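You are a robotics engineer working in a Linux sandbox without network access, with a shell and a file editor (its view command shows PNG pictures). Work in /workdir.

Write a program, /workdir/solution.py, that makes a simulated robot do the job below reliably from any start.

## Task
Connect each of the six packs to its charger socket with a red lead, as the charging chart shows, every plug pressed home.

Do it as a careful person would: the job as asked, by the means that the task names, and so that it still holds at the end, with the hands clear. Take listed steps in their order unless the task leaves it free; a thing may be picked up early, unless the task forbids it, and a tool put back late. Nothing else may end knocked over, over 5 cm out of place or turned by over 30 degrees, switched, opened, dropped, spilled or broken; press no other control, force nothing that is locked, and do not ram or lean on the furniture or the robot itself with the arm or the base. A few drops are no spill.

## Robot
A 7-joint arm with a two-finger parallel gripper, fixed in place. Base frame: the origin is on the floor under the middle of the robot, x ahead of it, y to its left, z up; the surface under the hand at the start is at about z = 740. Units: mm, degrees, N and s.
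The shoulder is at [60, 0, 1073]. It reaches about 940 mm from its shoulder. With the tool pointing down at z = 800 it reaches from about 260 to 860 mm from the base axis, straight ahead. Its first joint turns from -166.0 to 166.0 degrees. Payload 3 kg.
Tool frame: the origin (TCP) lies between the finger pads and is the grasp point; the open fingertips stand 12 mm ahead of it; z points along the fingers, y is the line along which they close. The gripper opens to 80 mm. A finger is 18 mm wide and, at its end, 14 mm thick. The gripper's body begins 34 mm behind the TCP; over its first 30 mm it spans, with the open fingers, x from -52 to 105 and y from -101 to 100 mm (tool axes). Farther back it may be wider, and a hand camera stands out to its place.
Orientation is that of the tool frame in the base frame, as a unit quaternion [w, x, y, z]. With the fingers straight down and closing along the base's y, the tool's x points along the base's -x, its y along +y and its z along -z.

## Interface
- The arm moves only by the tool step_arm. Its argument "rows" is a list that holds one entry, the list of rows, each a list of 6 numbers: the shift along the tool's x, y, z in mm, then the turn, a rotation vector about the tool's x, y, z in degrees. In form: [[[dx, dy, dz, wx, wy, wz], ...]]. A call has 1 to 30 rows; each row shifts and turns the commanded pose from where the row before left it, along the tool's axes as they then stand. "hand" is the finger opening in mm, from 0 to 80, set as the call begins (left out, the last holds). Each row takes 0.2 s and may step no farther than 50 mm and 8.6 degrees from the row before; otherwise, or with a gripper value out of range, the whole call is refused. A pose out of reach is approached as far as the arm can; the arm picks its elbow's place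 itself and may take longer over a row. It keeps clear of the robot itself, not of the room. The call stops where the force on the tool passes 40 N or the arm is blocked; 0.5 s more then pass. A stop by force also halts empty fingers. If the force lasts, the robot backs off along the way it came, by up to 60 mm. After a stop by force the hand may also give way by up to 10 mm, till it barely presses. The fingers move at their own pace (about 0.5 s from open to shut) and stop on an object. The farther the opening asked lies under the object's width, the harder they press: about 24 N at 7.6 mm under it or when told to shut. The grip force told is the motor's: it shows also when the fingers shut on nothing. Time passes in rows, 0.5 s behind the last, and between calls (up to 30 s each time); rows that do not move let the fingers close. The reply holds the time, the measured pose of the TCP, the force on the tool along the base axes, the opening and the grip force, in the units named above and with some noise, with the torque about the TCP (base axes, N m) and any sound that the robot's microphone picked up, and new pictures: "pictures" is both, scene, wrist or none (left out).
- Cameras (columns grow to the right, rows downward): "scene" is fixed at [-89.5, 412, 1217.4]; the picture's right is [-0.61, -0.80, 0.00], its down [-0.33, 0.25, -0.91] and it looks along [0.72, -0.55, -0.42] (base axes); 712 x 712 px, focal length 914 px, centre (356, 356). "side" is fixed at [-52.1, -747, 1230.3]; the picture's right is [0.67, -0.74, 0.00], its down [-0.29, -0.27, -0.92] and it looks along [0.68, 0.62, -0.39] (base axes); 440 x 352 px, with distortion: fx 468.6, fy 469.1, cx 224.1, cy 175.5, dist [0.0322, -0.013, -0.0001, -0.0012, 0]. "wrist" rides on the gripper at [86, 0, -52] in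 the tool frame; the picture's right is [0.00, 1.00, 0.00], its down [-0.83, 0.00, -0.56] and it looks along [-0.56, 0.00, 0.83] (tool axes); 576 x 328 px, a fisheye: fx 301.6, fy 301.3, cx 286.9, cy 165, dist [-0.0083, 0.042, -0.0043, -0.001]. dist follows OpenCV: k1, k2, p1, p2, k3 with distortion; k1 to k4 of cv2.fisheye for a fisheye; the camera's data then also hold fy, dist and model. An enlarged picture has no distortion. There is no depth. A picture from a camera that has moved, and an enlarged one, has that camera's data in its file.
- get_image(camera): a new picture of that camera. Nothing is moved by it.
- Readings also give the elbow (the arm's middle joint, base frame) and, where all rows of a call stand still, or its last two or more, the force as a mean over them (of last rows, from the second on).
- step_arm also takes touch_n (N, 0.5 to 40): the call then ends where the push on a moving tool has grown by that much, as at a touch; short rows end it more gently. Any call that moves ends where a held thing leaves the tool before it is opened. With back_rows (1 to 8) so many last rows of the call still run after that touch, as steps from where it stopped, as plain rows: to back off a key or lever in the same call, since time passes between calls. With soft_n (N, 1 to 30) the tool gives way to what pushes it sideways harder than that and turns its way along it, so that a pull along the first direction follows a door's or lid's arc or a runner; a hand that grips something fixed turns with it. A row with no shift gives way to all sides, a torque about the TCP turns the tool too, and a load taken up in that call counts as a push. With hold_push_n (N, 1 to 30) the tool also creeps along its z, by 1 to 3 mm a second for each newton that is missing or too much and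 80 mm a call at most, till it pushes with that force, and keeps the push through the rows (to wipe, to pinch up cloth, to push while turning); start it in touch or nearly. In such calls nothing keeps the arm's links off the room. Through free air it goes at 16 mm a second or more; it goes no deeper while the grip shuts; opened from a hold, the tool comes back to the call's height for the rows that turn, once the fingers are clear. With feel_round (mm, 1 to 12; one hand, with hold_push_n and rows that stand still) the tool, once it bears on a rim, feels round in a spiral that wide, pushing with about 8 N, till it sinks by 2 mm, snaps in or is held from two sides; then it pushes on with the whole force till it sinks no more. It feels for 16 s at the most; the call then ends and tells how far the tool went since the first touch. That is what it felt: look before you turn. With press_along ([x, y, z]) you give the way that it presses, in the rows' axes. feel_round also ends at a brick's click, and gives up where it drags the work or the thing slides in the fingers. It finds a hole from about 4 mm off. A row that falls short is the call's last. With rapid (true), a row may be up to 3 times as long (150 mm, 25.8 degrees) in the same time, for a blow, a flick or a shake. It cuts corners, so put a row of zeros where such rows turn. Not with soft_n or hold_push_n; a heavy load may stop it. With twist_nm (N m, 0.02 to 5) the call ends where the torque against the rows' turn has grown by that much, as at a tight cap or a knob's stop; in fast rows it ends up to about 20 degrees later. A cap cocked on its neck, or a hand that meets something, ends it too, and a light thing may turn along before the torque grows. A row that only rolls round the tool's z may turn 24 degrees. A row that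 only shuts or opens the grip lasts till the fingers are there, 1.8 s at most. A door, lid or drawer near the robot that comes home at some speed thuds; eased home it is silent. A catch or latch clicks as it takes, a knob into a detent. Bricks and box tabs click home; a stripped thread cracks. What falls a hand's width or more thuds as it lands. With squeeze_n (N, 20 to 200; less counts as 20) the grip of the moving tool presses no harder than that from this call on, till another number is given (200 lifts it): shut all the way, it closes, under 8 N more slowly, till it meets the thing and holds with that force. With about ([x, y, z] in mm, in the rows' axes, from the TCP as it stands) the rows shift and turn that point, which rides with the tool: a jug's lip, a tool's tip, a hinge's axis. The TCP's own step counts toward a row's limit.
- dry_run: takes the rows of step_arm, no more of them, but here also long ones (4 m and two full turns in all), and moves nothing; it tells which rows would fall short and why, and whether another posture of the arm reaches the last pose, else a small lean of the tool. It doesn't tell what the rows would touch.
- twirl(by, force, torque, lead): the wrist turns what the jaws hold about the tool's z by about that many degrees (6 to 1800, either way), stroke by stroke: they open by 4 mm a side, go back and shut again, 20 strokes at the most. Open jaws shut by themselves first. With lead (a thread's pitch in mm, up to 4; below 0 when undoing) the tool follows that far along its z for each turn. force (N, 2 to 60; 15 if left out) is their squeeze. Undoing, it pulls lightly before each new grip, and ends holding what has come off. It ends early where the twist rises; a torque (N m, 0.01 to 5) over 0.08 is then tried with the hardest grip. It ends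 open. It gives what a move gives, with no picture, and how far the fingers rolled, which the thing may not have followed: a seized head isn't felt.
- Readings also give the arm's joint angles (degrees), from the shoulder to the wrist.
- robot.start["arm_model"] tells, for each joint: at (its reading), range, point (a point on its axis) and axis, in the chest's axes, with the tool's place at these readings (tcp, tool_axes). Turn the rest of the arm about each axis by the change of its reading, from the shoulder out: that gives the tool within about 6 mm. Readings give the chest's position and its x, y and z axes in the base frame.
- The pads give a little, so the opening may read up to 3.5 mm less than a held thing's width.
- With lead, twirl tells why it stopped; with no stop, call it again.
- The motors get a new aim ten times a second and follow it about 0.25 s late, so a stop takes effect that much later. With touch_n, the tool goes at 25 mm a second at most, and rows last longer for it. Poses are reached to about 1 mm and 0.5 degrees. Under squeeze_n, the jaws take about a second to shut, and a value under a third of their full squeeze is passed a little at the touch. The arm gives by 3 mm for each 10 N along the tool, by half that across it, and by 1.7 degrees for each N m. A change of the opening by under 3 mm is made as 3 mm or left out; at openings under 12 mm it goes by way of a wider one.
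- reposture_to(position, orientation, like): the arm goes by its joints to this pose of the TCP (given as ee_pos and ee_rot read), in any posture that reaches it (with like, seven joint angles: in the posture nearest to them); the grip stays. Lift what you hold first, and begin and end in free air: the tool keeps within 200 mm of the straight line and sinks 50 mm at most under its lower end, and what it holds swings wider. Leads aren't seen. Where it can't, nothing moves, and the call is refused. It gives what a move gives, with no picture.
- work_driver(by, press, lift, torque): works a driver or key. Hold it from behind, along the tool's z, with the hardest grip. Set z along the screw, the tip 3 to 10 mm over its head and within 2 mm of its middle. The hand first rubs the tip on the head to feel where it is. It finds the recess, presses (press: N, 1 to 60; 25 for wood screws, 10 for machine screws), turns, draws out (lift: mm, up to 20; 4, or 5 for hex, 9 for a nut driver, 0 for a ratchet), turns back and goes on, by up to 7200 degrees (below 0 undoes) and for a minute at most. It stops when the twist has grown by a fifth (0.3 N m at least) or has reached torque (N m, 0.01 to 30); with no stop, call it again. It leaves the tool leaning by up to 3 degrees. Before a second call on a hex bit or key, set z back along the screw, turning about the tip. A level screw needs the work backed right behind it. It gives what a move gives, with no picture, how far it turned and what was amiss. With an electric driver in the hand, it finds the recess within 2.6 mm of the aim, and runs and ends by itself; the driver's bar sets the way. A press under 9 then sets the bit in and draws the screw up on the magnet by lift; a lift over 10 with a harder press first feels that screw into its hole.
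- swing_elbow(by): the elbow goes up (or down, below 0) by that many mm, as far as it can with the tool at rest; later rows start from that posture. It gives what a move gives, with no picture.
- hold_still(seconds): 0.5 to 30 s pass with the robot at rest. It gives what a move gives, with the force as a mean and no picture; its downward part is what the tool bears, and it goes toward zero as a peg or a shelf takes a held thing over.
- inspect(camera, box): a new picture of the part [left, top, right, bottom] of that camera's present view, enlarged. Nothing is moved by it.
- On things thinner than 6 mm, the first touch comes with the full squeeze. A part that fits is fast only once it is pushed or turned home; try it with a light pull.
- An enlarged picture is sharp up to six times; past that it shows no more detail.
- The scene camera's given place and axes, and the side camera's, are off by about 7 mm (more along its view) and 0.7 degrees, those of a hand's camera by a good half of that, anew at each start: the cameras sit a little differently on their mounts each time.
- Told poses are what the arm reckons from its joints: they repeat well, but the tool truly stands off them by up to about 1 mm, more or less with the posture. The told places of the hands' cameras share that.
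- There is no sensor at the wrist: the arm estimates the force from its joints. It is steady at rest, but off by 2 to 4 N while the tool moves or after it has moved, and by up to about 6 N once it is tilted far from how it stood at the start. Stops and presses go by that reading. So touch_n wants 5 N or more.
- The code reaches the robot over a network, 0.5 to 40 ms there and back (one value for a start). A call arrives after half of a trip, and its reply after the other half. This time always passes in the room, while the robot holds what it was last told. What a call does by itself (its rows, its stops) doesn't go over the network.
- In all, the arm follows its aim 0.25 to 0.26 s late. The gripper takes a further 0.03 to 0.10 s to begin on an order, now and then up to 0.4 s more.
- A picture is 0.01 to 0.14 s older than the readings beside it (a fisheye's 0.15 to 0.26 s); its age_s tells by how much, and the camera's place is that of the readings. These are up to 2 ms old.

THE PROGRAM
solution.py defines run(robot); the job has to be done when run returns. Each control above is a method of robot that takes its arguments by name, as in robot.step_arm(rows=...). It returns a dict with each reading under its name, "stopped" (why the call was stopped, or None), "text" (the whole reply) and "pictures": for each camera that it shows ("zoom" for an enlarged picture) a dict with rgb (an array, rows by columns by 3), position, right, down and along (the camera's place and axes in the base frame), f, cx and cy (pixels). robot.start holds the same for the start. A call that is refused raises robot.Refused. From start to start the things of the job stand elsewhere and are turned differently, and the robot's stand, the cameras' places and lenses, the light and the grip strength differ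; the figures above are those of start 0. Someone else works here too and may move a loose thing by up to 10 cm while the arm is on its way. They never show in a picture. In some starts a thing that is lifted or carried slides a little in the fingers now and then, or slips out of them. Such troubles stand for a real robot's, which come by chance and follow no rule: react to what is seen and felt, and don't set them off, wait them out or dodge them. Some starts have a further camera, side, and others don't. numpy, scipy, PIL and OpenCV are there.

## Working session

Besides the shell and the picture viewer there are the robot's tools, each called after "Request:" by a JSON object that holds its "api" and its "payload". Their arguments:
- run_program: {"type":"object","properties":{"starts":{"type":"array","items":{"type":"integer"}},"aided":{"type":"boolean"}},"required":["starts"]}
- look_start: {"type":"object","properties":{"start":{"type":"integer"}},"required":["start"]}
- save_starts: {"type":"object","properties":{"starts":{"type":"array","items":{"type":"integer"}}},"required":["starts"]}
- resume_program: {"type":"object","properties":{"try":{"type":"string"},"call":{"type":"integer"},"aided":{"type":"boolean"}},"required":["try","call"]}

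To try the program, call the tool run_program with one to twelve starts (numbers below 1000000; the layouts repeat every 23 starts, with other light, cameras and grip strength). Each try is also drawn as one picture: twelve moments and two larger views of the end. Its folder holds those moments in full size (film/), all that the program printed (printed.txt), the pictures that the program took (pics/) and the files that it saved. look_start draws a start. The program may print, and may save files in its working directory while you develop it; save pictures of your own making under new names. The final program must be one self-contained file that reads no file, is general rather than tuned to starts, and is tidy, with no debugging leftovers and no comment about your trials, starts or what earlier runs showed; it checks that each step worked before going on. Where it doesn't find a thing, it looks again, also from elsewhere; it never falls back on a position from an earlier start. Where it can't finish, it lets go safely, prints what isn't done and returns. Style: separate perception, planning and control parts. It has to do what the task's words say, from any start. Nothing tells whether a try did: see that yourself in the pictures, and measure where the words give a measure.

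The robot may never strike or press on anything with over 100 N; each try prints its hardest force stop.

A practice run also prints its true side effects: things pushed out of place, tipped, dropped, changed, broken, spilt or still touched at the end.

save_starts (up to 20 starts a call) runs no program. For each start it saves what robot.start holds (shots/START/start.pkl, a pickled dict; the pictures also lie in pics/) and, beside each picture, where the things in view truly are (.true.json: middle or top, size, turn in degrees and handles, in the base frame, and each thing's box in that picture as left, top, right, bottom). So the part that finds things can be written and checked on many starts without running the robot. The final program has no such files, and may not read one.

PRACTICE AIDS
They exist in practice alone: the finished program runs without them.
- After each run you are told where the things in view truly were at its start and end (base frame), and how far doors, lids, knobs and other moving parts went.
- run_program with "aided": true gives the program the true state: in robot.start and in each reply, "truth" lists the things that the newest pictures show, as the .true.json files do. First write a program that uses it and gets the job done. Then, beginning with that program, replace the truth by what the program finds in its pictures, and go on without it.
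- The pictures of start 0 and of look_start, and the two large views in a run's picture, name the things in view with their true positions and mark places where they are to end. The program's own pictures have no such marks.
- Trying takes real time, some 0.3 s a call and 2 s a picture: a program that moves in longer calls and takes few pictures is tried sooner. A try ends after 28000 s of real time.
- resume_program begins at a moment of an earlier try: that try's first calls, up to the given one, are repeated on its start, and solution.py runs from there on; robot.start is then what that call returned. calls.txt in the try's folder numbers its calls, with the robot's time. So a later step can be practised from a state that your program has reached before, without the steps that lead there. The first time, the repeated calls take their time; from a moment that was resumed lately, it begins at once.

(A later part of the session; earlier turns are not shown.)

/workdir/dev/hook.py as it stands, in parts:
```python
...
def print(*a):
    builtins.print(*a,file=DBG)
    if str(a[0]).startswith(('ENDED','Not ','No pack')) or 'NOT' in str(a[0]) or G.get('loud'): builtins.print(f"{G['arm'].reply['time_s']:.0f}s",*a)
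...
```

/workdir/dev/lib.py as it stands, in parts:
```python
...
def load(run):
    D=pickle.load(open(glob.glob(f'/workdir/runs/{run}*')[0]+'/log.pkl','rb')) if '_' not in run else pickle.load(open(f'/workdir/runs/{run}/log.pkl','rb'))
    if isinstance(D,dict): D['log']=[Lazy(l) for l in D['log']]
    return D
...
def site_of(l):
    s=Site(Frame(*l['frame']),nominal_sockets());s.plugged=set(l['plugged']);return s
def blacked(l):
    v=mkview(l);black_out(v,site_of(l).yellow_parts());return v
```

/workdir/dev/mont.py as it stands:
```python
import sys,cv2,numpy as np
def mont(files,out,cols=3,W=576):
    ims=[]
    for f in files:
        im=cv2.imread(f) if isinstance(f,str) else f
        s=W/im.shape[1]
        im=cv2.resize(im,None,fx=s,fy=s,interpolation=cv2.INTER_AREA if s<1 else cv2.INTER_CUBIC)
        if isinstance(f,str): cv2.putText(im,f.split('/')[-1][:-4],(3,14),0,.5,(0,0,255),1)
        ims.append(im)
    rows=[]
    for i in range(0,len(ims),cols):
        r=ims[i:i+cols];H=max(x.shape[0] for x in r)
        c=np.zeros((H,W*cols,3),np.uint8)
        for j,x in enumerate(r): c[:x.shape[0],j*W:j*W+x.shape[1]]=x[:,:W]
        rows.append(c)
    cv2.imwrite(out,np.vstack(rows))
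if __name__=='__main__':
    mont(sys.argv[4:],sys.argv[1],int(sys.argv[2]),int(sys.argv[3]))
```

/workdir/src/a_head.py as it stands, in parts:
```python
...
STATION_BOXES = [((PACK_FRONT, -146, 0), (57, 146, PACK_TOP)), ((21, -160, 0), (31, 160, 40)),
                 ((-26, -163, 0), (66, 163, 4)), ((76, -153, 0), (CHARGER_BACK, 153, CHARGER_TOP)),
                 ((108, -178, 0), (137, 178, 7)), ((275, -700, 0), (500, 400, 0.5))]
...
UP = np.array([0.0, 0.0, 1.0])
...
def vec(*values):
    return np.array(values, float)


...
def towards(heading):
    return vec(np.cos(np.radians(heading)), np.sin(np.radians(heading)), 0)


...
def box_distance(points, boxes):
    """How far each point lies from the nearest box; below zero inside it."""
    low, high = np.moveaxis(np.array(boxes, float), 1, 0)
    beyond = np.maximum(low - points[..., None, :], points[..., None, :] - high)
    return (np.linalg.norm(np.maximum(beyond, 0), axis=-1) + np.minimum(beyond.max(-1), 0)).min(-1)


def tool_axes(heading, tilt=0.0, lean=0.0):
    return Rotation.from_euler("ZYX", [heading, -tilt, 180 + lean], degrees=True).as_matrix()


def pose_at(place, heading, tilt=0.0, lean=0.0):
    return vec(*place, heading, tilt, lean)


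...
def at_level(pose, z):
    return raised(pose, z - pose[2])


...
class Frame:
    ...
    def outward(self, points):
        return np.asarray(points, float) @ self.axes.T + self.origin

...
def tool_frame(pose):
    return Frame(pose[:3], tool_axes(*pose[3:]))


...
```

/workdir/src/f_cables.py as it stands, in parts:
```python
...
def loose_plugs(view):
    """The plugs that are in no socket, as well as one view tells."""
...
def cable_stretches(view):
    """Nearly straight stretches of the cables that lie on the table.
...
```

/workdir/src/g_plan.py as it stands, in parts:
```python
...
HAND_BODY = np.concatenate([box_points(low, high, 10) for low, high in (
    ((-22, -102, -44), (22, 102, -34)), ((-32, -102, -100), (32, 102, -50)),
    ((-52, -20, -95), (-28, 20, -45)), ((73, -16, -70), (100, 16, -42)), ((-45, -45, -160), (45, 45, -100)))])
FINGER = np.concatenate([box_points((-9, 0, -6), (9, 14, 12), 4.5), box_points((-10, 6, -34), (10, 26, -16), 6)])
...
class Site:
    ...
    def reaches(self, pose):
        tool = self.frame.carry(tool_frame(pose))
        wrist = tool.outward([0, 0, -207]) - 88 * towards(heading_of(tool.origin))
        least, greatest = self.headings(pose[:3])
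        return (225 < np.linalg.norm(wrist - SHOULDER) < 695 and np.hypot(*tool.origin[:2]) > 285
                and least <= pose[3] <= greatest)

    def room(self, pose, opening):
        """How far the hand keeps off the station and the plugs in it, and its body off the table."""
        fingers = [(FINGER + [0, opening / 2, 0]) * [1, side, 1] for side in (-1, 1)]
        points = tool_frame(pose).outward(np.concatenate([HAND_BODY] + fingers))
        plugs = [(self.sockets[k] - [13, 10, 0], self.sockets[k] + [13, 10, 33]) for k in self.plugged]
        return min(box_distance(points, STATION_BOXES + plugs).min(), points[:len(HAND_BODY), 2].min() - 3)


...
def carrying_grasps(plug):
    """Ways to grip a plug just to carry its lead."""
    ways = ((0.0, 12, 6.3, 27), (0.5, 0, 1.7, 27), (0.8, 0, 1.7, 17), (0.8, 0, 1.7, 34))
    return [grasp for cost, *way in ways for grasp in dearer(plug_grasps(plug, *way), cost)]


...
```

```bash
cd /workdir; python3 - <<'E'
exec(open('/workdir/dev/lib.py').read())
def why(s,pose,opening):
    fingers=[(FINGER+[0,opening/2,0])*[1,side,1] for side in (-1,1)]
    loc=np.concatenate([HAND_BODY]+fingers);P=tool_frame(pose).outward(loc)
    B=STATION_BOXES+[(s.sockets[k]-[13,10,0],s.sockets[k]+[13,10,33]) for k in s.plugged]
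    d=np.array([box_distance(P,[b]) for b in B]);i,j=np.unravel_index(np.argmin(d),d.shape);return f"{d.min():.1f} box{i} at{np.round(loc[j])} table{P[:len(HAND_BODY),2].min()-3:.0f}"
for run,t in (('056_start95',1089),('056_start106',1159)):
    l=min([l for l in load(run)['log'] if l['tag']=='fetch_lead'],key=lambda l:abs(l['t']-t));v=blacked(l);s=site_of(l)
    for place,along,_ in cable_stretches(v):
        side,across=np.sign(place[1]),towards(along+90);inward=-side*np.sign(across[1])*across;R=[]
        for swerve,tilt in itertools.product((0,-20,20,-40,40),(32,16)):
            heading=180+90*side+swerve
            edge=place*[1,1,0]+inward*(6+14*abs(towards(heading)@towards(along)))+0.6*UP
            start=pose_at(edge-tool_axes(heading,tilt)@[-9,0,12],heading,tilt);end=start+vec(-20,70*side,0.3,0,0,0)
            R.append((s.room(start,0),all(s.reaches(p) for p in (start,end,at_level(end,130))),swerve,tilt,start))
        r=max(R,key=lambda r:r[0]);print(run[-3:],np.round(place[:2]),round(along)%180,r[1:4],why(s,r[4],0))
    for p in loose_plugs(v):
        G=sorted([g for g in carrying_grasps(p) if s.reaches(g.pose)],key=lambda g:-s.room(g.pose,g.opening))
        for g in G[:3]: print(np.round(g.pose),round(g.opening),why(s,g.pose,g.opening))
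E
grep -h -A1 -e RAKED runs/0[45]*/dbg.txt | cut -c1-120 | head; for r in runs/04[5-9]*start{3,14,26,37,49,60}* runs/05*start{3,14,26,37,49,60}; do [ -f $r/dbg.txt ] && { echo $r; grep " pick" $r/dbg.txt | awk '{gsub(/[][]/," ");if (($4>150||$4<-150)&&$3>-40&&$5<16) print}' | cut -c1-100; }; done
```

```text
t95 [ 38. 169.] 165 (True, 0, 32) -4.7 box1 at[0. 9. 8.] table23
t95 [ 49. 168.] 0 (True, 0, 32) -1.0 box2 at[-4. -9. 12.] table23
t95 [ 60. 168.] 9 (True, 0, 32) -1.0 box2 at[-4. -0. 12.] table23
t95 [ 71. 170.] 9 (True, 20, 32) -3.9 box3 at[ 9. -5. 12.] table23
t95 [ 82. 172.] 8 (True, 0, 32) -4.2 box3 at[ 9. -5. 12.] table23
t95 [ 94. 174.] 14 (True, 0, 32) -2.9 box3 at[ 9. -5. 12.] table23
t95 [102. 176.] 17 (True, 0, 32) -3.0 box4 at[-4. -9. 12.] table23
t95 [113. 179.] 12 (True, 0, 32) -3.0 box4 at[-4. -0. 12.] table23
t95 [123. 180.] 179 (True, 0, 32) -3.0 box4 at[-4. -0. 12.] table23
t95 [135. 179.] 168 (True, 0, 32) -3.0 box4 at[-4. -0. 12.] table23
t95 [147. 175.] 154 (True, -20, 32) -4.1 box3 at[  9. -14.  12.] table23
t95 [156. 169.] 148 (True, -20, 32) -8.6 box3 at[ 9. -9. 12.] table23
t95 [165. 162.] 135 (True, -40, 32) -10.1 box3 at[ 9. -5. 12.] table23
[ 11. 183.  12. 132.   0.   0.] 27 -3.6 box6 at[-32. -51. -50.] table43
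[ 11. 183.  12. 138.   0.   0.] 25 -4.4 box6 at[-22. -51. -44.] table43
[ 19. 178.  12. 162.   0.   0.] 25 -5.2 box6 at[  0. -51. -44.] table43
106 [  78. -158.] 176 (True, -20, 32) -14.0 box3 at[9. 9. 8.] table23
106 [  90. -161.] 159 (True, -20, 32) -12.2 box3 at[ 9. -9.  8.] table23
106 [ 153. -183.] 1 (False, 0, 32) 2.2 box4 at[ -9. -14.  12.] table23
106 [ 165. -178.] 45 (False, 40, 32) -0.8 box3 at[ 9. 14. 12.] table23
106 [ 170. -170.] 68 (False, 0, 32) -5.0 box3 at[ 9. -5. 12.] table23
[  -5. -173.   12.  214.    0.    0.] 27 -3.6 box10 at[-32.  31. -50.] table43
[   4. -171.   12.  184.    0.    0.] 25 -5.1 box10 at[  0.  41. -44.] table43
[   4. -171.   12.  190.    0.    0.] 23 -5.3 box10 at[  0.  51. -44.] table43
396s RAKED [154.6 170.6  14.6 270.   16.    0. ]
416s plug [191.2 196.5   5.8] h-2 p-0 r178 err[-0.1 -0.4  0.5] tilt90
--
45s RAKED [156.7 175.8  15.5 270.   32.    0. ]
62s pick [ -35.5 -214.1   14.8  177.2   20.     0. ] w 3.7 dz0.1 30.1
--
44s RAKED [ 76.5 210.4  15.5 270.   32.    0. ]
64s plug [-12.2 198.9   5.8] h175 p-1 r0 err[ 0.3 -0.7  0.1] tilt90
--
45s RAKED [ 70.6 207.4  15.5 270.   32.    0. ]
runs/045_start3
442s pick    5.6 245.1  14.1 179.7  13.    0.   w 16.2 dz0.8 24.9
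636s pick   49.8 322.   14.2 186.4  13.7   0.   w 16.2 dz0.0 25.1
810s pick    -9.  -220.5   14.1  178.6   12.8    0.   w 16.0 dz-0.2 25.3
995s pick    25.3 -275.6   14.1  179.5   12.6    0.   w 16.2 dz-0.4 24.7
runs/049_start33
1049s pick     1.2 -239.8   14.2  177.9   13.5    0.   w 15.8 dz0.7 33.8
1217s pick  201.8 163.1  12.5 358.4   0.5   0.   w 15.8 dz-0.1 34.3
runs/049_start36
47s pick  -36.7 199.7  14.2 181.2  13.6   0.   w 15.9 dz0.3 38.6
570s pick  227.  248.   14.  333.6  12.    0.   w 15.9 dz0.7 38.7
runs/049_start39
54s pick   262.  -185.    14.1  361.8   13.2    0.   w 16.1 dz0.1 26.9
runs/045_start14
219s pick    29.1 -227.7   14.1  199.3   13.     0.   w 15.9 dz0.4 28.8
563s pick    50.2 -321.9   12.6  200.1    1.5    0.   w 16.1 dz0.4 29.4
730s pick  -20.4 310.1  14.2 194.   13.4   0.   w 16.1 dz-0.2 29.2
runs/047_start14
runs/052_start3
```

```bash
cd /workdir && ls && wc -l src/*.py
```

```text
__pycache__
dev
pics
runs
shots
solution.py
src
start0
v
  162 src/a_head.py
   98 src/b_view.py
  103 src/c_station.py
  317 src/d_plugs.py
   50 src/e_chart.py
  168 src/f_cables.py
  402 src/g_plan.py
  129 src/h_arm.py
  400 src/i_skills.py
  143 src/j_job.py
 1972 total
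```

```bash
cd /workdir && cat src/a_head.py src/b_view.py src/c_station.py
```

```text
"""Connect six battery packs to their charger sockets, as the charging chart shows.

The plugs lie flat and the sockets face up.  So each lead is first laid out in
front of the packs.  There one plug is gripped steeply, swivelled upright in the
fingers with its tip on the table, measured in the hand and pressed into a pack.
The cable is then traced to its other plug, which goes into the charger likewise.

Lengths are in mm and angles in degrees.  After the survey everything is told in
the station frame: origin on the table under the middle of the row of pack
sockets, x towards the charger, y to the left, z up.  A tool pose is a position,
a heading (the way the tool's x, and so its camera, points), a tilt (by which
the fingers point towards the heading) and a lean (to the side).
"""
import itertools
from collections import Counter
from contextlib import suppress
from dataclasses import dataclass, replace

import cv2
import numpy as np
from scipy import ndimage
from scipy.optimize import least_squares, linear_sum_assignment
from scipy.spatial.distance import cdist
from scipy.spatial.transform import Rotation

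# ---------------------------------------------------------------------------
# Shapes of the things and of the hand
# ---------------------------------------------------------------------------

TABLE_GUESS = 740.0
PITCH = 50.0
ROW_GAP = 97.3
PACK_TOP = 33.0
CHARGER_TOP = 51.0
PACK_FRONT = -17.0
CHARGER_BACK = 165.0
SOCKET_RIM = (16.1, 8.8)
# Lowest and highest corners of the packs, their strap, their plate, the charger, its feet and the chart.
STATION_BOXES = [((PACK_FRONT, -146, 0), (57, 146, PACK_TOP)), ((21, -160, 0), (31, 160, 40)),
                 ((-26, -163, 0), (66, 163, 4)), ((76, -153, 0), (CHARGER_BACK, 153, CHARGER_TOP)),
                 ((108, -178, 0), (137, 178, 7)), ((275, -700, 0), (500, 400, 0.5))]
SOLID_BOXES = [STATION_BOXES[0], STATION_BOXES[3]]
WORK_REACH = (330.0, 520.0)

# A plug's frame has its origin at the tip, x out of the nose and y across the width.
# Its parts: from x, to x, width, thickness, chamfer of the +y side, radius of the edges.
PLUG_PARTS = ((-9.0, 0.0, 13.6, 6.6, 1.4, 1.0),
              (-19.0, -7.1, 15.7, 7.4, 1.9, 0.0),
              (-32.2, -16.5, 16.8, 9.6, 0.0, 1.2))
PLUG_LENGTH, PLUG_WIDTH, PLUG_THICKNESS = 32.2, 17.0, 10.0
BOOT_END, BOOT_RADIUS = 38.7, 3.9
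CABLE_RADIUS = 2.4
CABLE_LENGTH = 218.0
STRIDE = 5.0
SPAN = 0.69  # how far a cable reaches with ease, as a share of its length
GRIP_BEHIND_TIP = 24.5
HOME_DEPTH = 8.3

CAMERA_AT = np.array([86.0, 0.0, -52.0])
CAMERA_ALONG = np.array([-0.562, 0.0, 0.827])
SHOULDER = np.array([60.0, 0.0, 1073.0])
TRAVEL_HEIGHT = 175.0
LAY_OUT_X = -135.0
STEEPEST_TILT = 46.0
GIVE = 0.35  # mm by which the arm gives for each newton
MOST_STEPS = 45
UP = np.array([0.0, 0.0, 1.0])


class Trouble(Exception):
    """A step did not work."""


# ---------------------------------------------------------------------------
# Geometry
# ---------------------------------------------------------------------------

def vec(*values):
    return np.array(values, float)


def unit(v):
    return v / (np.linalg.norm(v, axis=-1, keepdims=True) + 1e-12)


def turn(rotvec):
    return Rotation.from_rotvec(rotvec, degrees=True).as_matrix()


def towards(heading):
    return vec(np.cos(np.radians(heading)), np.sin(np.radians(heading)), 0)


def heading_of(v):
    return float(np.degrees(np.arctan2(v[1], v[0])))


def nearest_turn(angle, to):
    """The angle, give or take whole turns, that lies nearest to another."""
    return angle + 360 * round((to - angle) / 360)


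def box_points(low, high, spacing):
    sides = [np.linspace(a, b, max(2, int((b - a) / spacing) + 1)) for a, b in zip(low, high)]
    return np.stack(np.meshgrid(*sides), -1).reshape(-1, 3)


def box_distance(points, boxes):
    """How far each point lies from the nearest box; below zero inside it."""
    low, high = np.moveaxis(np.array(boxes, float), 1, 0)
    beyond = np.maximum(low - points[..., None, :], points[..., None, :] - high)
    return (np.linalg.norm(np.maximum(beyond, 0), axis=-1) + np.minimum(beyond.max(-1), 0)).min(-1)


def tool_axes(heading, tilt=0.0, lean=0.0):
    return Rotation.from_euler("ZYX", [heading, -tilt, 180 + lean], degrees=True).as_matrix()


def pose_at(place, heading, tilt=0.0, lean=0.0):
    return vec(*place, heading, tilt, lean)


def raised(pose, by):
    return pose + vec(0, 0, by, 0, 0, 0)


def at_level(pose, z):
    return raised(pose, z - pose[2])


@dataclass
class Frame:
    """A place and three axes (the columns of a matrix)."""
    origin: np.ndarray
    axes: np.ndarray

    def outward(self, points):
        return np.asarray(points, float) @ self.axes.T + self.origin

    def inward(self, points):
        return (np.asarray(points, float) - self.origin) @ self.axes

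    def carry(self, inner):
        return Frame(self.outward(inner.origin), self.axes @ inner.axes)

    def relative(self, outer):
        return Frame(self.inward(outer.origin), self.axes.T @ outer.axes)


def level_frame(x, y, z, heading):
    return Frame(vec(x, y, z), turn([0, 0, heading]))


def tool_frame(pose):
    return Frame(pose[:3], tool_axes(*pose[3:]))


def nominal_sockets():
    """The six pack sockets and the six charger sockets, each row from the left."""
    return np.array([[x, (2.5 - k) * PITCH, z]
                     for x, z in ((0, PACK_TOP), (ROW_GAP, CHARGER_TOP)) for k in range(6)])


# ---------------------------------------------------------------------------
# Perception: pictures
# ---------------------------------------------------------------------------

@dataclass
class View:
    """An enlarged picture of the hand camera, with the tool's pose as it was taken."""
    rgb: np.ndarray
    tool: Frame
    told: Frame
    focal: float
    centre: np.ndarray
    mount: np.ndarray

    def camera(self, mount=None):
        """The camera's pose, put right by the measured error of its mount."""
        mount = self.mount if mount is None else mount
        return self.tool.carry(Frame(self.told.origin + mount[:3], turn(mount[3:]) @ self.told.axes))

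    def project(self, points, mount=None):
        local = self.camera(mount).inward(points)
        return local[..., :2] / np.maximum(local[..., 2:], 1.0) * self.focal + self.centre

    def rays(self, pixels):
        flat = (np.asarray(pixels, float) - self.centre) / self.focal
        return np.concatenate([flat, np.ones_like(flat[..., :1])], -1) @ self.camera().axes.T

    def at_height(self, pixels, z):
        eye, rays = self.camera().origin, self.rays(pixels)
        return eye + rays * (z - eye[2]) / np.minimum(rays[..., 2:], -1e-3)

    def shows(self, pixels, margin=0):
        size = np.array(self.rgb.shape[1::-1])
        return ((pixels >= margin) & (pixels <= size - 1 - margin)).all(-1)

    def colours(self, points):
        return sample(self.rgb, self.project(points))


def sample(image, pixels):
    """The image's values at pixel positions of any shape; zero outside it."""
    flat = np.asarray(pixels, np.float32).reshape(-1, 2)
    padded = np.zeros(((len(flat) // 1024 + 1) * 1024, 2), np.float32)
    padded[:len(flat)] = flat
    values = cv2.remap(image, padded.reshape(-1, 1024, 2), None, cv2.INTER_LINEAR)
    return values.reshape((-1,) + image.shape[2:])[:len(flat)].reshape(
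        np.shape(pixels)[:-1] + image.shape[2:])


def ramp(values, low, high):
    return np.clip((values - low) / (high - low), 0, 1)


def white_balance(rgb):
    """Gains that make the table, which fills most of an overview, grey."""
    pixels = rgb.reshape(-1, 3).astype(np.float32)
    top = pixels.max(1)
    grey = pixels[(top > 70) & (top < 245) & (top - pixels.min(1) < 0.25 * top)]
    if len(grey) < 1000:
        return np.ones(3, np.float32)
    return np.median(grey.mean(1, keepdims=True) / grey, axis=0).astype(np.float32)


def hue_saturation(rgb):
    hsv = cv2.cvtColor(np.asarray(rgb, np.float32).reshape(-1, 1, 3), cv2.COLOR_RGB2HSV)
    hsv = hsv.reshape(np.shape(rgb))
    return (hsv[..., 0] + 60) % 360 - 60, hsv[..., 1] * hsv[..., 2] / (hsv[..., 2] + 8)


def yellowness(rgb):
    hue, saturation = hue_saturation(rgb)
    return (ramp(hue, 25, 31) * ramp(hue, 58, 50) * ramp(saturation, 0.17, 0.42)).astype(np.float32)


def redness(rgb):
    hue, saturation = hue_saturation(rgb)
    return (ramp(hue, -25, -15) * ramp(hue, 22, 15) * ramp(saturation, 0.25, 0.5)).astype(np.float32)


def black_out(view, shapes):
    """Blacken the yellow where convex shapes, each given by its corners, show in a view."""
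    mask = np.zeros(view.rgb.shape[:2], np.uint8)
    for corners in shapes:
        cv2.fillConvexPoly(mask, cv2.convexHull(view.project(corners).round().astype(np.int32)), 1)
    view.rgb[(mask > 0) & ndimage.binary_dilation(yellowness(view.rgb) > 0.15)] = 0


def blobs(mask, least):
    """The pixels (column, row) of each connected part of a mask."""
    labels, _ = ndimage.label(mask)
    found = []
    for number, window in enumerate(ndimage.find_objects(labels), 1):
        rows, columns = np.nonzero(labels[window] == number)
        if len(rows) >= least:
            found.append(np.stack([columns + window[1].start, rows + window[0].start], 1).astype(float))
    return found


# ---------------------------------------------------------------------------
# Perception: the sockets
# ---------------------------------------------------------------------------

def find_station(view, table):
    """The station's frame, from the two rows of yellow socket frames; None if not in view."""
    marks = np.array([part.mean(0) for part in blobs(yellowness(view.rgb) > 0.4, 25)])
    if len(marks) < 8:
        return None
    on_packs = view.at_height(marks, table + PACK_TOP)[:, :2]
    on_charger = view.at_height(marks, table + CHARGER_TOP)[:, :2]
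    sockets = nominal_sockets()
    best, best_score = None, 7.0
    for a, b in itertools.permutations(on_charger, 2):
        span = np.linalg.norm(a - b)
        steps = round(span / PITCH)
        heading = heading_of(a - b) - 90
        if not 2 <= steps <= 5 or abs(span / steps - PITCH) > 3 or towards(heading)[:2] @ unit(a + b) < 0:
            continue
        axes = turn([0, 0, heading])
        for first in range(6, 12 - steps):
            middle = axes @ (sockets[first] + sockets[first + steps]) / 2
            frame = Frame(vec(*((a + b) / 2 - middle[:2]), table), axes)
            expected = frame.outward(sockets)[:, None, :2]
            misses = np.r_[np.linalg.norm(expected[:6] - on_packs, axis=2).min(1),
                           np.linalg.norm(expected[6:] - on_charger, axis=2).min(1)]
            score = np.clip(1 - (misses / 12) ** 2, 0, 1).sum()
            if score > best_score:
                best, best_score = frame, score
    return best


def measure_socket(view, place, axes, reach):
    """The pixel of a socket's middle, from the edges of its rim; None if they are not clear."""
    grid = np.arange(-140, 141) / 10
    points = place + grid[:, None, None] * axes[:, 0] + grid[None, :, None] * axes[:, 1]
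    if not view.shows(view.project(points[::280, ::280])).all():
        return None
    colours = view.colours(points)
    warm = colours[..., 0] - colours[..., 2]
    profiles = warm[:, abs(grid) < 2.5].mean(1), warm[abs(grid) < 5].mean(0)
    middle = []
    for profile, size in zip(profiles, SOCKET_RIM):
        slope = ndimage.gaussian_filter1d(profile, 3, order=1)
        apart = round(size * 5)
        shifts = np.nonzero(abs(grid) <= reach)[0]
        centre = shifts[np.argmax(np.minimum(-slope[shifts - apart], slope[shifts + apart]))]
        edges = []
        for side in (-1, 1):
            window = slice(centre + side * apart - 10, centre + side * apart + 11)
            weight = np.clip(side * slope[window], 0, None) ** 2
            if weight.max() < 1:
                return None
            edges.append(weight @ grid[window] / weight.sum())
        if abs(edges[1] - edges[0] - size) > 0.7:
            return None
        middle.append(np.mean(edges))
    return view.project(place + axes[:, :2] @ middle)


def seen_empty(views, place):
    """Whether the bare rim of a socket shows in at least two of these views."""
    return sum(measure_socket(view, place, np.eye(3), 1.5) is not None for view in views) >= 2


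def calibrate(views, station):
    """Fit the station's frame, the rows' places in it and the error of the camera's mount."""
    def unpack(x):
        frame = station.carry(level_frame(*x[6:10]))
        sockets = nominal_sockets()
        middle = sockets[6:].mean(0)
        sockets[6:] = level_frame(*(middle + x[10:13]), x[13]).outward(sockets[6:] - middle)
        return x[:6], frame, sockets

    def misses(x, seen):
        mount, frame, sockets = unpack(x)
        places = frame.outward(sockets)
        out = [x[:3] / 30, x[3:6] / 3, x[10:14] / 3]
        for view, numbers, pixels in seen:
            distance = np.linalg.norm(places[numbers] - view.camera().origin, axis=1, keepdims=True)
            out.append(((view.project(places[numbers], mount) - pixels) * distance / view.focal).ravel())
        return np.concatenate(out)

    x = np.r_[views[0].mount, np.zeros(8)]
    for reach in (4.5, 4.5, 3, 1.5):
        mount, frame, sockets = unpack(x)
        seen = []
        for view in views:
            view.mount = mount
            found = {k: measure_socket(view, place, frame.axes, reach)
                     for k, place in enumerate(frame.outward(sockets))}
            numbers = [k for k in found if found[k] is not None]
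            if numbers:
                seen.append((view, numbers, np.array([found[k] for k in numbers])))
        if not seen:
            return None
        fit = least_squares(misses, x, args=(seen,), loss="soft_l1", f_scale=0.3)
        x = fit.x
    if sum(len(numbers) >= 3 for _, numbers, _ in seen) < len(views) - 1 or np.median(abs(fit.fun)) > 0.5:
        return None
    return unpack(x)
```

```bash
cd /workdir && cat src/d_plugs.py src/e_chart.py
```

```text
# ---------------------------------------------------------------------------
# Perception: the plugs
# ---------------------------------------------------------------------------

def part_corners(back, front, width, thickness, chamfer, radius):
    y, z = width / 2 - radius, thickness / 2 - radius
    section = [(-y, z), (y - chamfer, z), (y, z - chamfer)]
    return np.array([(x, across, side * up) for x in (back + radius, front - radius)
                     for across, up in section for side in (-1, 1)])


PLUG_CORNERS = np.array([part_corners(*part) for part in PLUG_PARTS])
NO_ROLL = [0, 1, 2, 4, 5]


def plug_frame(middle, heading, pitch=0.0, roll=0.0):
    """The frame of a plug whose nose dips by the pitch."""
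    axes = turn([0, 0, heading]) @ turn([0, pitch, 0]) @ turn([roll, 0, 0])
    return Frame(middle + axes[:, 0] * PLUG_LENGTH / 2, axes)


def along_plug(plug, behind_tip):
    return plug.origin - np.multiply.outer(behind_tip, plug.axes[:, 0])


def middle_of(plug):
    return along_plug(plug, PLUG_LENGTH / 2)


@dataclass
class Outline:
    """The edge of a yellow patch.  Where it is hidden, something may lie in front of the plug."""
    view: View
    pixels: np.ndarray
    hidden: np.ndarray
    patch: np.ndarray
    spacing: float

    def near(self, plug, within):
        """The part of the outline that lies near a plug's silhouette."""
        keep = self.misses(plug) < within
        return Outline(self.view, self.pixels[keep], self.hidden[keep], self.patch, self.spacing)

    def misses(self, plug):
        """How far each pixel of the edge lies outside the plug's silhouette, in mm."""
        camera = self.view.camera()
        local = camera.inward(plug.outward(PLUG_CORNERS))
        corners = local[..., :2] / local[..., 2:]
        edge = (self.pixels - self.view.centre) / self.view.focal
        distances = []
        for part, flat, depth in zip(PLUG_PARTS, corners, local[..., 2].mean(1)):
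            hull = flat[cv2.convexHull((flat * 1000).astype(np.float32), returnPoints=False)[:, 0]]
            normals = unit(np.roll(hull, -1, 0) - hull) @ [[0, -1], [1, 0]]
            distances.append((edge @ normals.T - (hull * normals).sum(1)).max(1) * depth - part[5])
        distance = np.min(distances, 0)
        return np.where(self.hidden, np.maximum(distance, 0), distance)

    def boot_seen(self, plug):
        """How well the colours behind a plug fit its black boot and red cable, from 0 to 1."""
        across = np.linspace(-3, 3, 7)[:, None, None] * plug.axes[:, 1]
        colours = self.view.colours(along_plug(plug, np.arange(34.0, 48.0)) + across)
        yellow = np.median(sample(self.view.rgb, self.patch)[:, 0])
        black = ramp(colours[:, :4].max(-1), 0.45 * yellow, 0.3 * yellow)
        return float(np.sort(black, 0)[-3:].mean() + np.sort(redness(colours[:, 7:]), 0)[-2:].mean()) / 2


def yellow_outlines(view, depth, on_table=True):
    """The outlines of all yellow (not orange) patches of about a plug's size, at about this distance.

    On the table, patches that only a cable parts count as one."""
    per_mm = view.focal / depth
    rgb = cv2.GaussianBlur(view.rgb, (0, 0), 0.7)
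    yellow, red = yellowness(rgb) > 0.3, redness(rgb) > 0.5
    warmth = rgb[..., 0] - rgb[..., 2]

    def disc(radius):
        return cv2.getStructuringElement(cv2.MORPH_ELLIPSE, (2 * int(radius * per_mm + 0.5) + 1,) * 2)

    def seamless(mask):
        return cv2.morphologyEx(mask.astype(np.uint8), cv2.MORPH_CLOSE, disc(0.3))

    core = cv2.morphologyEx(seamless(yellow), cv2.MORPH_OPEN, disc(0.9))
    if on_table:
        gaps = cv2.morphologyEx(core, cv2.MORPH_CLOSE, disc(5)) & cv2.dilate(red.astype(np.uint8), disc(1.5))
        rows, columns = np.nonzero(gaps & ~core)
        off_packs = box_distance(view.at_height(np.stack([columns, rows], 1), PACK_TOP), STATION_BOXES[:1]) > 1
        core[rows[off_packs], columns[off_packs]] = 1
    outlines = []
    for patch in blobs(core, 110 * per_mm ** 2):
        columns, rows = patch.astype(int).T
        if np.median(hue_saturation(rgb[rows, columns])[0]) < 31:
            continue
        near = np.zeros(yellow.shape, np.uint8)
        near[rows, columns] = 1
        mask = seamless((cv2.dilate(near, disc(1.0)) > 0) & yellow & (warmth > 0.45 * np.median(warmth[rows, columns])))
        contours = cv2.findContours(mask, cv2.RETR_EXTERNAL, cv2.CHAIN_APPROX_NONE)[0]
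        contours = [contour[:, 0] for contour in contours if len(contour) > 12 * per_mm]
        if not contours:
            continue
        every = int(0.7 * per_mm) + 1
        pixels = np.concatenate(contours).astype(float)[::every]
        smooth = cv2.GaussianBlur(mask.astype(np.float32), (0, 0), 1.5)
        outward = -unit(np.stack([sample(smooth, pixels + step) - sample(smooth, pixels - step)
                                  for step in np.eye(2)], 1))
        beyond = sample(rgb, pixels + outward * (1.5 + 0.8 * per_mm))
        hidden = (redness(beyond) > 0.3) | (beyond.max(1) < 0.3 * np.median(rgb[rows, columns, 0]))
        outlines.append(Outline(view, pixels + 0.5 * outward, hidden, patch, every / per_mm))
    return outlines


def fit_plug(outlines, guess, free, extra=None):
    """Move a plug along and about its own axes (0 to 5) till it fills the outlines.

    Returns the plug and its mean miss.  extra gives further misses for a plug."""
    pivot = vec(-PLUG_LENGTH / 2, 0, 0)

    def moved(x):
        change = np.zeros(6)
        change[free] = x
        axes = turn(change[3:] * 4)
        return guess.carry(Frame(change[:3] + pivot - axes @ pivot, axes))

    def misses(x):
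        plug = moved(x)
        return np.concatenate([outline.misses(plug) for outline in outlines] + ([extra(plug)] if extra else []))

    x = np.zeros(len(free))
    for scale in (2.0, 0.3):
        for _ in range(8):
            now = misses(x)
            slopes = np.stack([(misses(x + 0.02 * step) - now) / 0.02 for step in np.eye(len(x))], 1)
            weighted = slopes.T / (1 + (now / scale) ** 2)
            change = np.linalg.solve(weighted @ slopes + 0.05 * np.eye(len(x)), -weighted @ now)
            x += change / max(1, abs(change).max() / 4)
            if abs(change).max() < 0.03 * scale:
                break
    seen = np.concatenate([~outline.hidden for outline in outlines])
    final = np.minimum(abs(misses(x)[:len(seen)]), 2)
    return moved(x), float(final.sum() / max(seen.sum(), 1)) + (seen.mean() < 0.25)


def fit_lying(outline):
    """The plug, lying flat on the table, that fits an outline best, and its miss."""
    points = outline.view.at_height(outline.patch, PLUG_THICKNESS / 2)
    axis = np.linalg.eigh(np.cov(points.T))[1][:, -1]
    fits = [fit_plug([outline], plug_frame(points.mean(0), heading_of(side * axis)), [0, 1, 5]) for side in (-1, 1)]
    return min(fits, key=lambda fit: fit[1] - 0.5 * outline.boot_seen(fit[0]))


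def pitch_of(plug):
    return float(np.degrees(np.arcsin(-plug.axes[2, 0])))


def lowest_point(plug):
    return plug.outward(PLUG_CORNERS)[..., 2].min() - 1.0


def fit_anyhow(outlines, middle=None):
    """The plug, in any attitude, that fits outlines from one or more views, and its miss.

    Without a rough middle the plug is taken to touch the table."""
    def rate(plug, miss):
        return miss - 0.5 * np.mean([outline.boot_seen(plug) for outline in outlines])

    def on_table(plug):
        return [lowest_point(plug)] * 10

    guesses = []
    for heading, pitch, roll in itertools.product(range(0, 360, 30), (0, 35, 65), (0, 60, 120)):
        place = middle
        if middle is None:
            height = -lowest_point(plug_frame(np.zeros(3), heading, pitch, roll))
            place = outlines[0].view.at_height(outlines[0].patch.mean(0), height)
        plug = plug_frame(place, heading, pitch, roll)
        guesses.append((rate(plug, np.mean([abs(outline.misses(plug)).mean() for outline in outlines]) / 3), plug))
    guesses.sort(key=lambda guess: guess[0])
    fits = [fit_plug(outlines, plug, list(range(6)), on_table if middle is None else None) for _, plug in guesses[:8]]
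    best = min(fits, key=lambda fit: rate(*fit))
    flipped = best[0].carry(Frame(np.zeros(3), turn([180, 0, 0])))
    other = fit_plug(outlines, flipped, list(range(6)), on_table if middle is None else None)
    return min(best, other, key=lambda fit: rate(*fit))


def meeting_point(outlines):
    """Where the lines of sight to the patches come closest together."""
    rays = [unit(outline.view.rays(outline.patch.mean(0))) for outline in outlines]
    across = [np.eye(3) - np.outer(ray, ray) for ray in rays]
    return np.linalg.solve(sum(across), sum(a @ o.view.camera().origin for a, o in zip(across, outlines)))


def outline_at(view, place, within, on_table=True):
    """The outline that lies nearest to a point as the view shows it, or None."""
    depth = view.camera().inward(place)[2]
    pixel = view.project(place)
    outlines = [(np.linalg.norm(outline.patch.mean(0) - pixel) * depth / view.focal, outline)
                for outline in yellow_outlines(view, depth, on_table)]
    off, nearest = min(outlines, key=lambda pair: pair[0], default=(np.inf, None))
    return nearest if off < within else None


def held_frame(grip, dip, roll):
    """A plug in the tool's frame, gripped at a point, its nose dipping from x towards z."""
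    axes = turn([0, -dip, 0]) @ turn([180 + roll, 0, 0])
    return Frame(grip + GRIP_BEHIND_TIP * axes[:, 0], axes)


def dip_of(held):
    return float(np.degrees(np.arctan2(held.axes[2, 0], held.axes[0, 0])))


def sharpened(view, pixels, plug):
    """An outline of these points near a plug's edge, moved to where the colours of its two sides mix evenly."""
    def outline(points):
        return Outline(view, points, np.zeros(len(points), bool), points, 0.0)

    outward = unit(np.stack([outline(pixels + step).misses(plug) - outline(pixels).misses(plug) for step in np.eye(2)], 1))
    profiles = sample(view.rgb, pixels[:, None] + np.arange(-6, 6.5, 0.5)[:, None] * outward[:, None])
    inside, outside = profiles[:, :4].mean(1), profiles[:, -4:].mean(1)
    contrast = inside - outside
    share = ((profiles - outside[:, None]) * contrast[:, None]).sum(2) / ((contrast ** 2).sum(1, keepdims=True) + 1)
    return outline(pixels + outward * (share.clip(0, 1).sum(1, keepdims=True) * 0.5 - 6.25))


def reach_of(held):
    """How far a held plug stands out beyond the TCP."""
    return held.outward(PLUG_CORNERS[0])[:, 2].max() + PLUG_PARTS[0][5]


def across_width(held):
    return abs(held.axes[1, 1]) > 0.5


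def fit_roughly(outline, plug, free, extra):
    """Fit a plug to the part of an outline that lies near it; None if there is none."""
    for within in (7.0, 1.2):
        part = outline.near(plug, within)
        if len(part.pixels) < 20:
            return None
        plug = fit_plug([part], plug, free, extra)[0]
    return plug


def fit_upright(outline, plug, extra):
    """Fit a held plug by its front half and by its boot, as its rear face mirrors the hand."""
    view = outline.view
    line = view.project(along_plug(plug, np.arange(22.0, 42.0, 0.1)) + [BOOT_RADIUS, 0, 0])
    red = sample(cv2.blur(view.rgb[..., 0], (9, 3)), line)
    black = red < 0.5 * np.median(red[:30])

    def boot(plug):
        base = along_plug(plug, PLUG_LENGTH) + BOOT_RADIUS * unit(np.cross([0, 1, 0], plug.axes[:, 0]))
        return [(view.project(base)[1] - line[np.argmax(black), 1]) / 10] * 6 + extra(plug)

    for within in (4.0, 1.0):
        part = outline.near(plug, within)
        front = part.pixels[(part.pixels[:, 1] < view.project(along_plug(plug, 13.0) + [4, 0, 0])[1]) & ~part.hidden]
        if len(front) < 15 or not black.any():
            return None
        plug = fit_plug([sharpened(view, front, plug)], plug, NO_ROLL, boot)[0]
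    return plug


def fit_held(view, reach=None):
    """The plug between the fingers, in the tool's frame; None if it is not seen well.

    A plug that is gripped across its thickness shows its narrow side, which does not
    tell its distance: for such a plug its reach beyond the TCP has to be given."""
    view = View(view.rgb, level_frame(0, 0, 0, 0), view.told, view.focal, view.centre, view.mount)
    outline = outline_at(view, vec(0, 0, 13), 25, on_table=False)
    if outline is None:
        return None

    def felt(plug):
        return [] if reach is None else [(reach_of(plug) - reach) / 4] * 30

    def fitting(plug):
        if plug is None or abs(plug.origin[1]) > 3 or (reach is not None and dip_of(plug) < 25):
            return 0.0
        return (abs(outline.misses(plug)[~outline.hidden]) < 0.35).sum() * outline.spacing

    rolls = (0, 180) if reach is None else (90, 270)
    plugs = [fit_roughly(outline, held_frame(vec(-4, 0, 7), dip, roll), NO_ROLL, felt)
             for dip in (15, 40, 65) for roll in rolls]
    guesses = [fit_roughly(outline, held_frame(vec(-6, 0, 7), 90, roll), [0, 1, 2], felt) for roll in rolls]
    upright = [fit_upright(outline, plug, felt) for plug in guesses + [max(plugs, key=fitting)] if plug is not None]
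    upright = max((plug for plug in upright if plug is not None and dip_of(plug) > 68), key=fitting, default=None)
    best = max(plugs, key=fitting)
    if fitting(upright) > max(30, 0.75 * fitting(best)):
        return Frame(upright.origin + [0.7, 0, 0], upright.axes)
    if fitting(best) < 35:
        return None
    part = outline.near(best, 0.8)
    first, last = view.project(along_plug(best, vec(17, 31)))[:, 1]
    shaded = (part.pixels[:, 1] > first) & (part.pixels[:, 1] < last)
    return fit_plug([sharpened(view, part.pixels[~shaded & ~part.hidden], best)], best, NO_ROLL, felt)[0]


def seat_of(views, home):
    """How far the back of a plug stands off the place that it has when home; None if no plug shows there.

    What is looked for is the edge between the yellow back and the black boot, on the side of each camera."""
    back, shifts = along_plug(home, PLUG_LENGTH), box_points((-8, -8, -2), (8, 8, 9), 0.5)
    edges = [np.zeros(len(shifts))]
    for view in views:
        if view.shows(view.project(back), 30):
            facing = heading_of(view.camera().origin - back)
            ring = np.array([towards(facing + angle) for angle in range(-90, 91, 30)])
            outer, inner = (view.colours(back + 0.9 * UP + shifts[:, None] + radius * ring) for radius in (4.0, 2.9))
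            edges.append((yellowness(outer) * ramp(inner[..., 0] / (outer[..., 0] + 1), 0.9, 0.1)).mean(1))
    edge = np.sort(edges, 0)[-3:].mean(0)
    return shifts[np.argmax(edge)] if edge.max() > 0.28 else None


def is_home(seat):
    return seat is not None and seat[2] < 1.8 and np.hypot(*seat[:2]) < 4.6


# ---------------------------------------------------------------------------
# Perception: the chart
# ---------------------------------------------------------------------------

def chart_colours(view):
    """The colours of the chart's swatches for the sockets 1 to 6; None if they are not all seen.

    The swatches stand in a row, and a red line leads from each up to its number."""
    rgb = cv2.GaussianBlur(view.rgb, (0, 0), 1.0)
    red = 1 - rgb[..., 1] / (rgb[..., 0] + 5)
    coloured = ndimage.binary_opening(hue_saturation(rgb)[1] > 0.35, iterations=4)
    marks = np.array([part.mean(0) for part in blobs(coloured, 300)]).reshape(-1, 2)
    marks = marks[view.at_height(marks, CHARGER_TOP)[:, 0] > CHARGER_BACK]
    leftward = view.camera().axes[1, :2]
    best, best_score = None, 9.0
    for a, b in itertools.permutations(marks, 2):
        for steps in range(3, 6):
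            step = (b - a) / steps
            pitch = np.linalg.norm(step)
            if step @ leftward > -0.8 * pitch:
                continue
            upward = vec(step[1], -step[0])
            line = (np.linspace(-0.3, 0.3, 25)[:, None, None] * step + np.linspace(0.7, 1.0, 6)[:, None] * upward)
            for first in range(6 - steps):
                slots = a + (np.arange(6) - first)[:, None] * step
                misses = np.linalg.norm(slots[:, None] - marks, axis=2).min(1) / pitch
                lines = sample(red, slots[:, None, None] + line).mean(2).max(1)
                score = ramp(misses, 0.4, 0.15).sum() + ramp(lines, 0.1, 0.25).sum()
                if score > best_score and view.shows(slots, pitch / 3).all():
                    best, best_score = slots, score
    return None if best is None else sample(cv2.GaussianBlur(rgb, (0, 0), 2.0), best)


def pack_colours(view):
    """The colours of the packs from the left, taken beside their sockets."""
    beside = np.array([(x, y, 0) for x in (-8, 0, 8) for y in (-16, -13, 13, 16)])
    return np.median(view.colours(nominal_sockets()[:6, None] + beside), axis=1)


def match_colours(packs, swatches):
    """For each pack the number (from 0) of the swatch of its colour; None if that is not clear."""
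    def tint(colours):
        hue, saturation = hue_saturation(colours)
        return ramp(saturation, 0.12, 0.3) * np.exp(1j * np.radians(hue))

    apart = abs(tint(packs)[:, None] - tint(swatches))
    chosen = linear_sum_assignment(apart)[1]
    return chosen.tolist() if apart[range(6), chosen].max() < 0.5 else None
```

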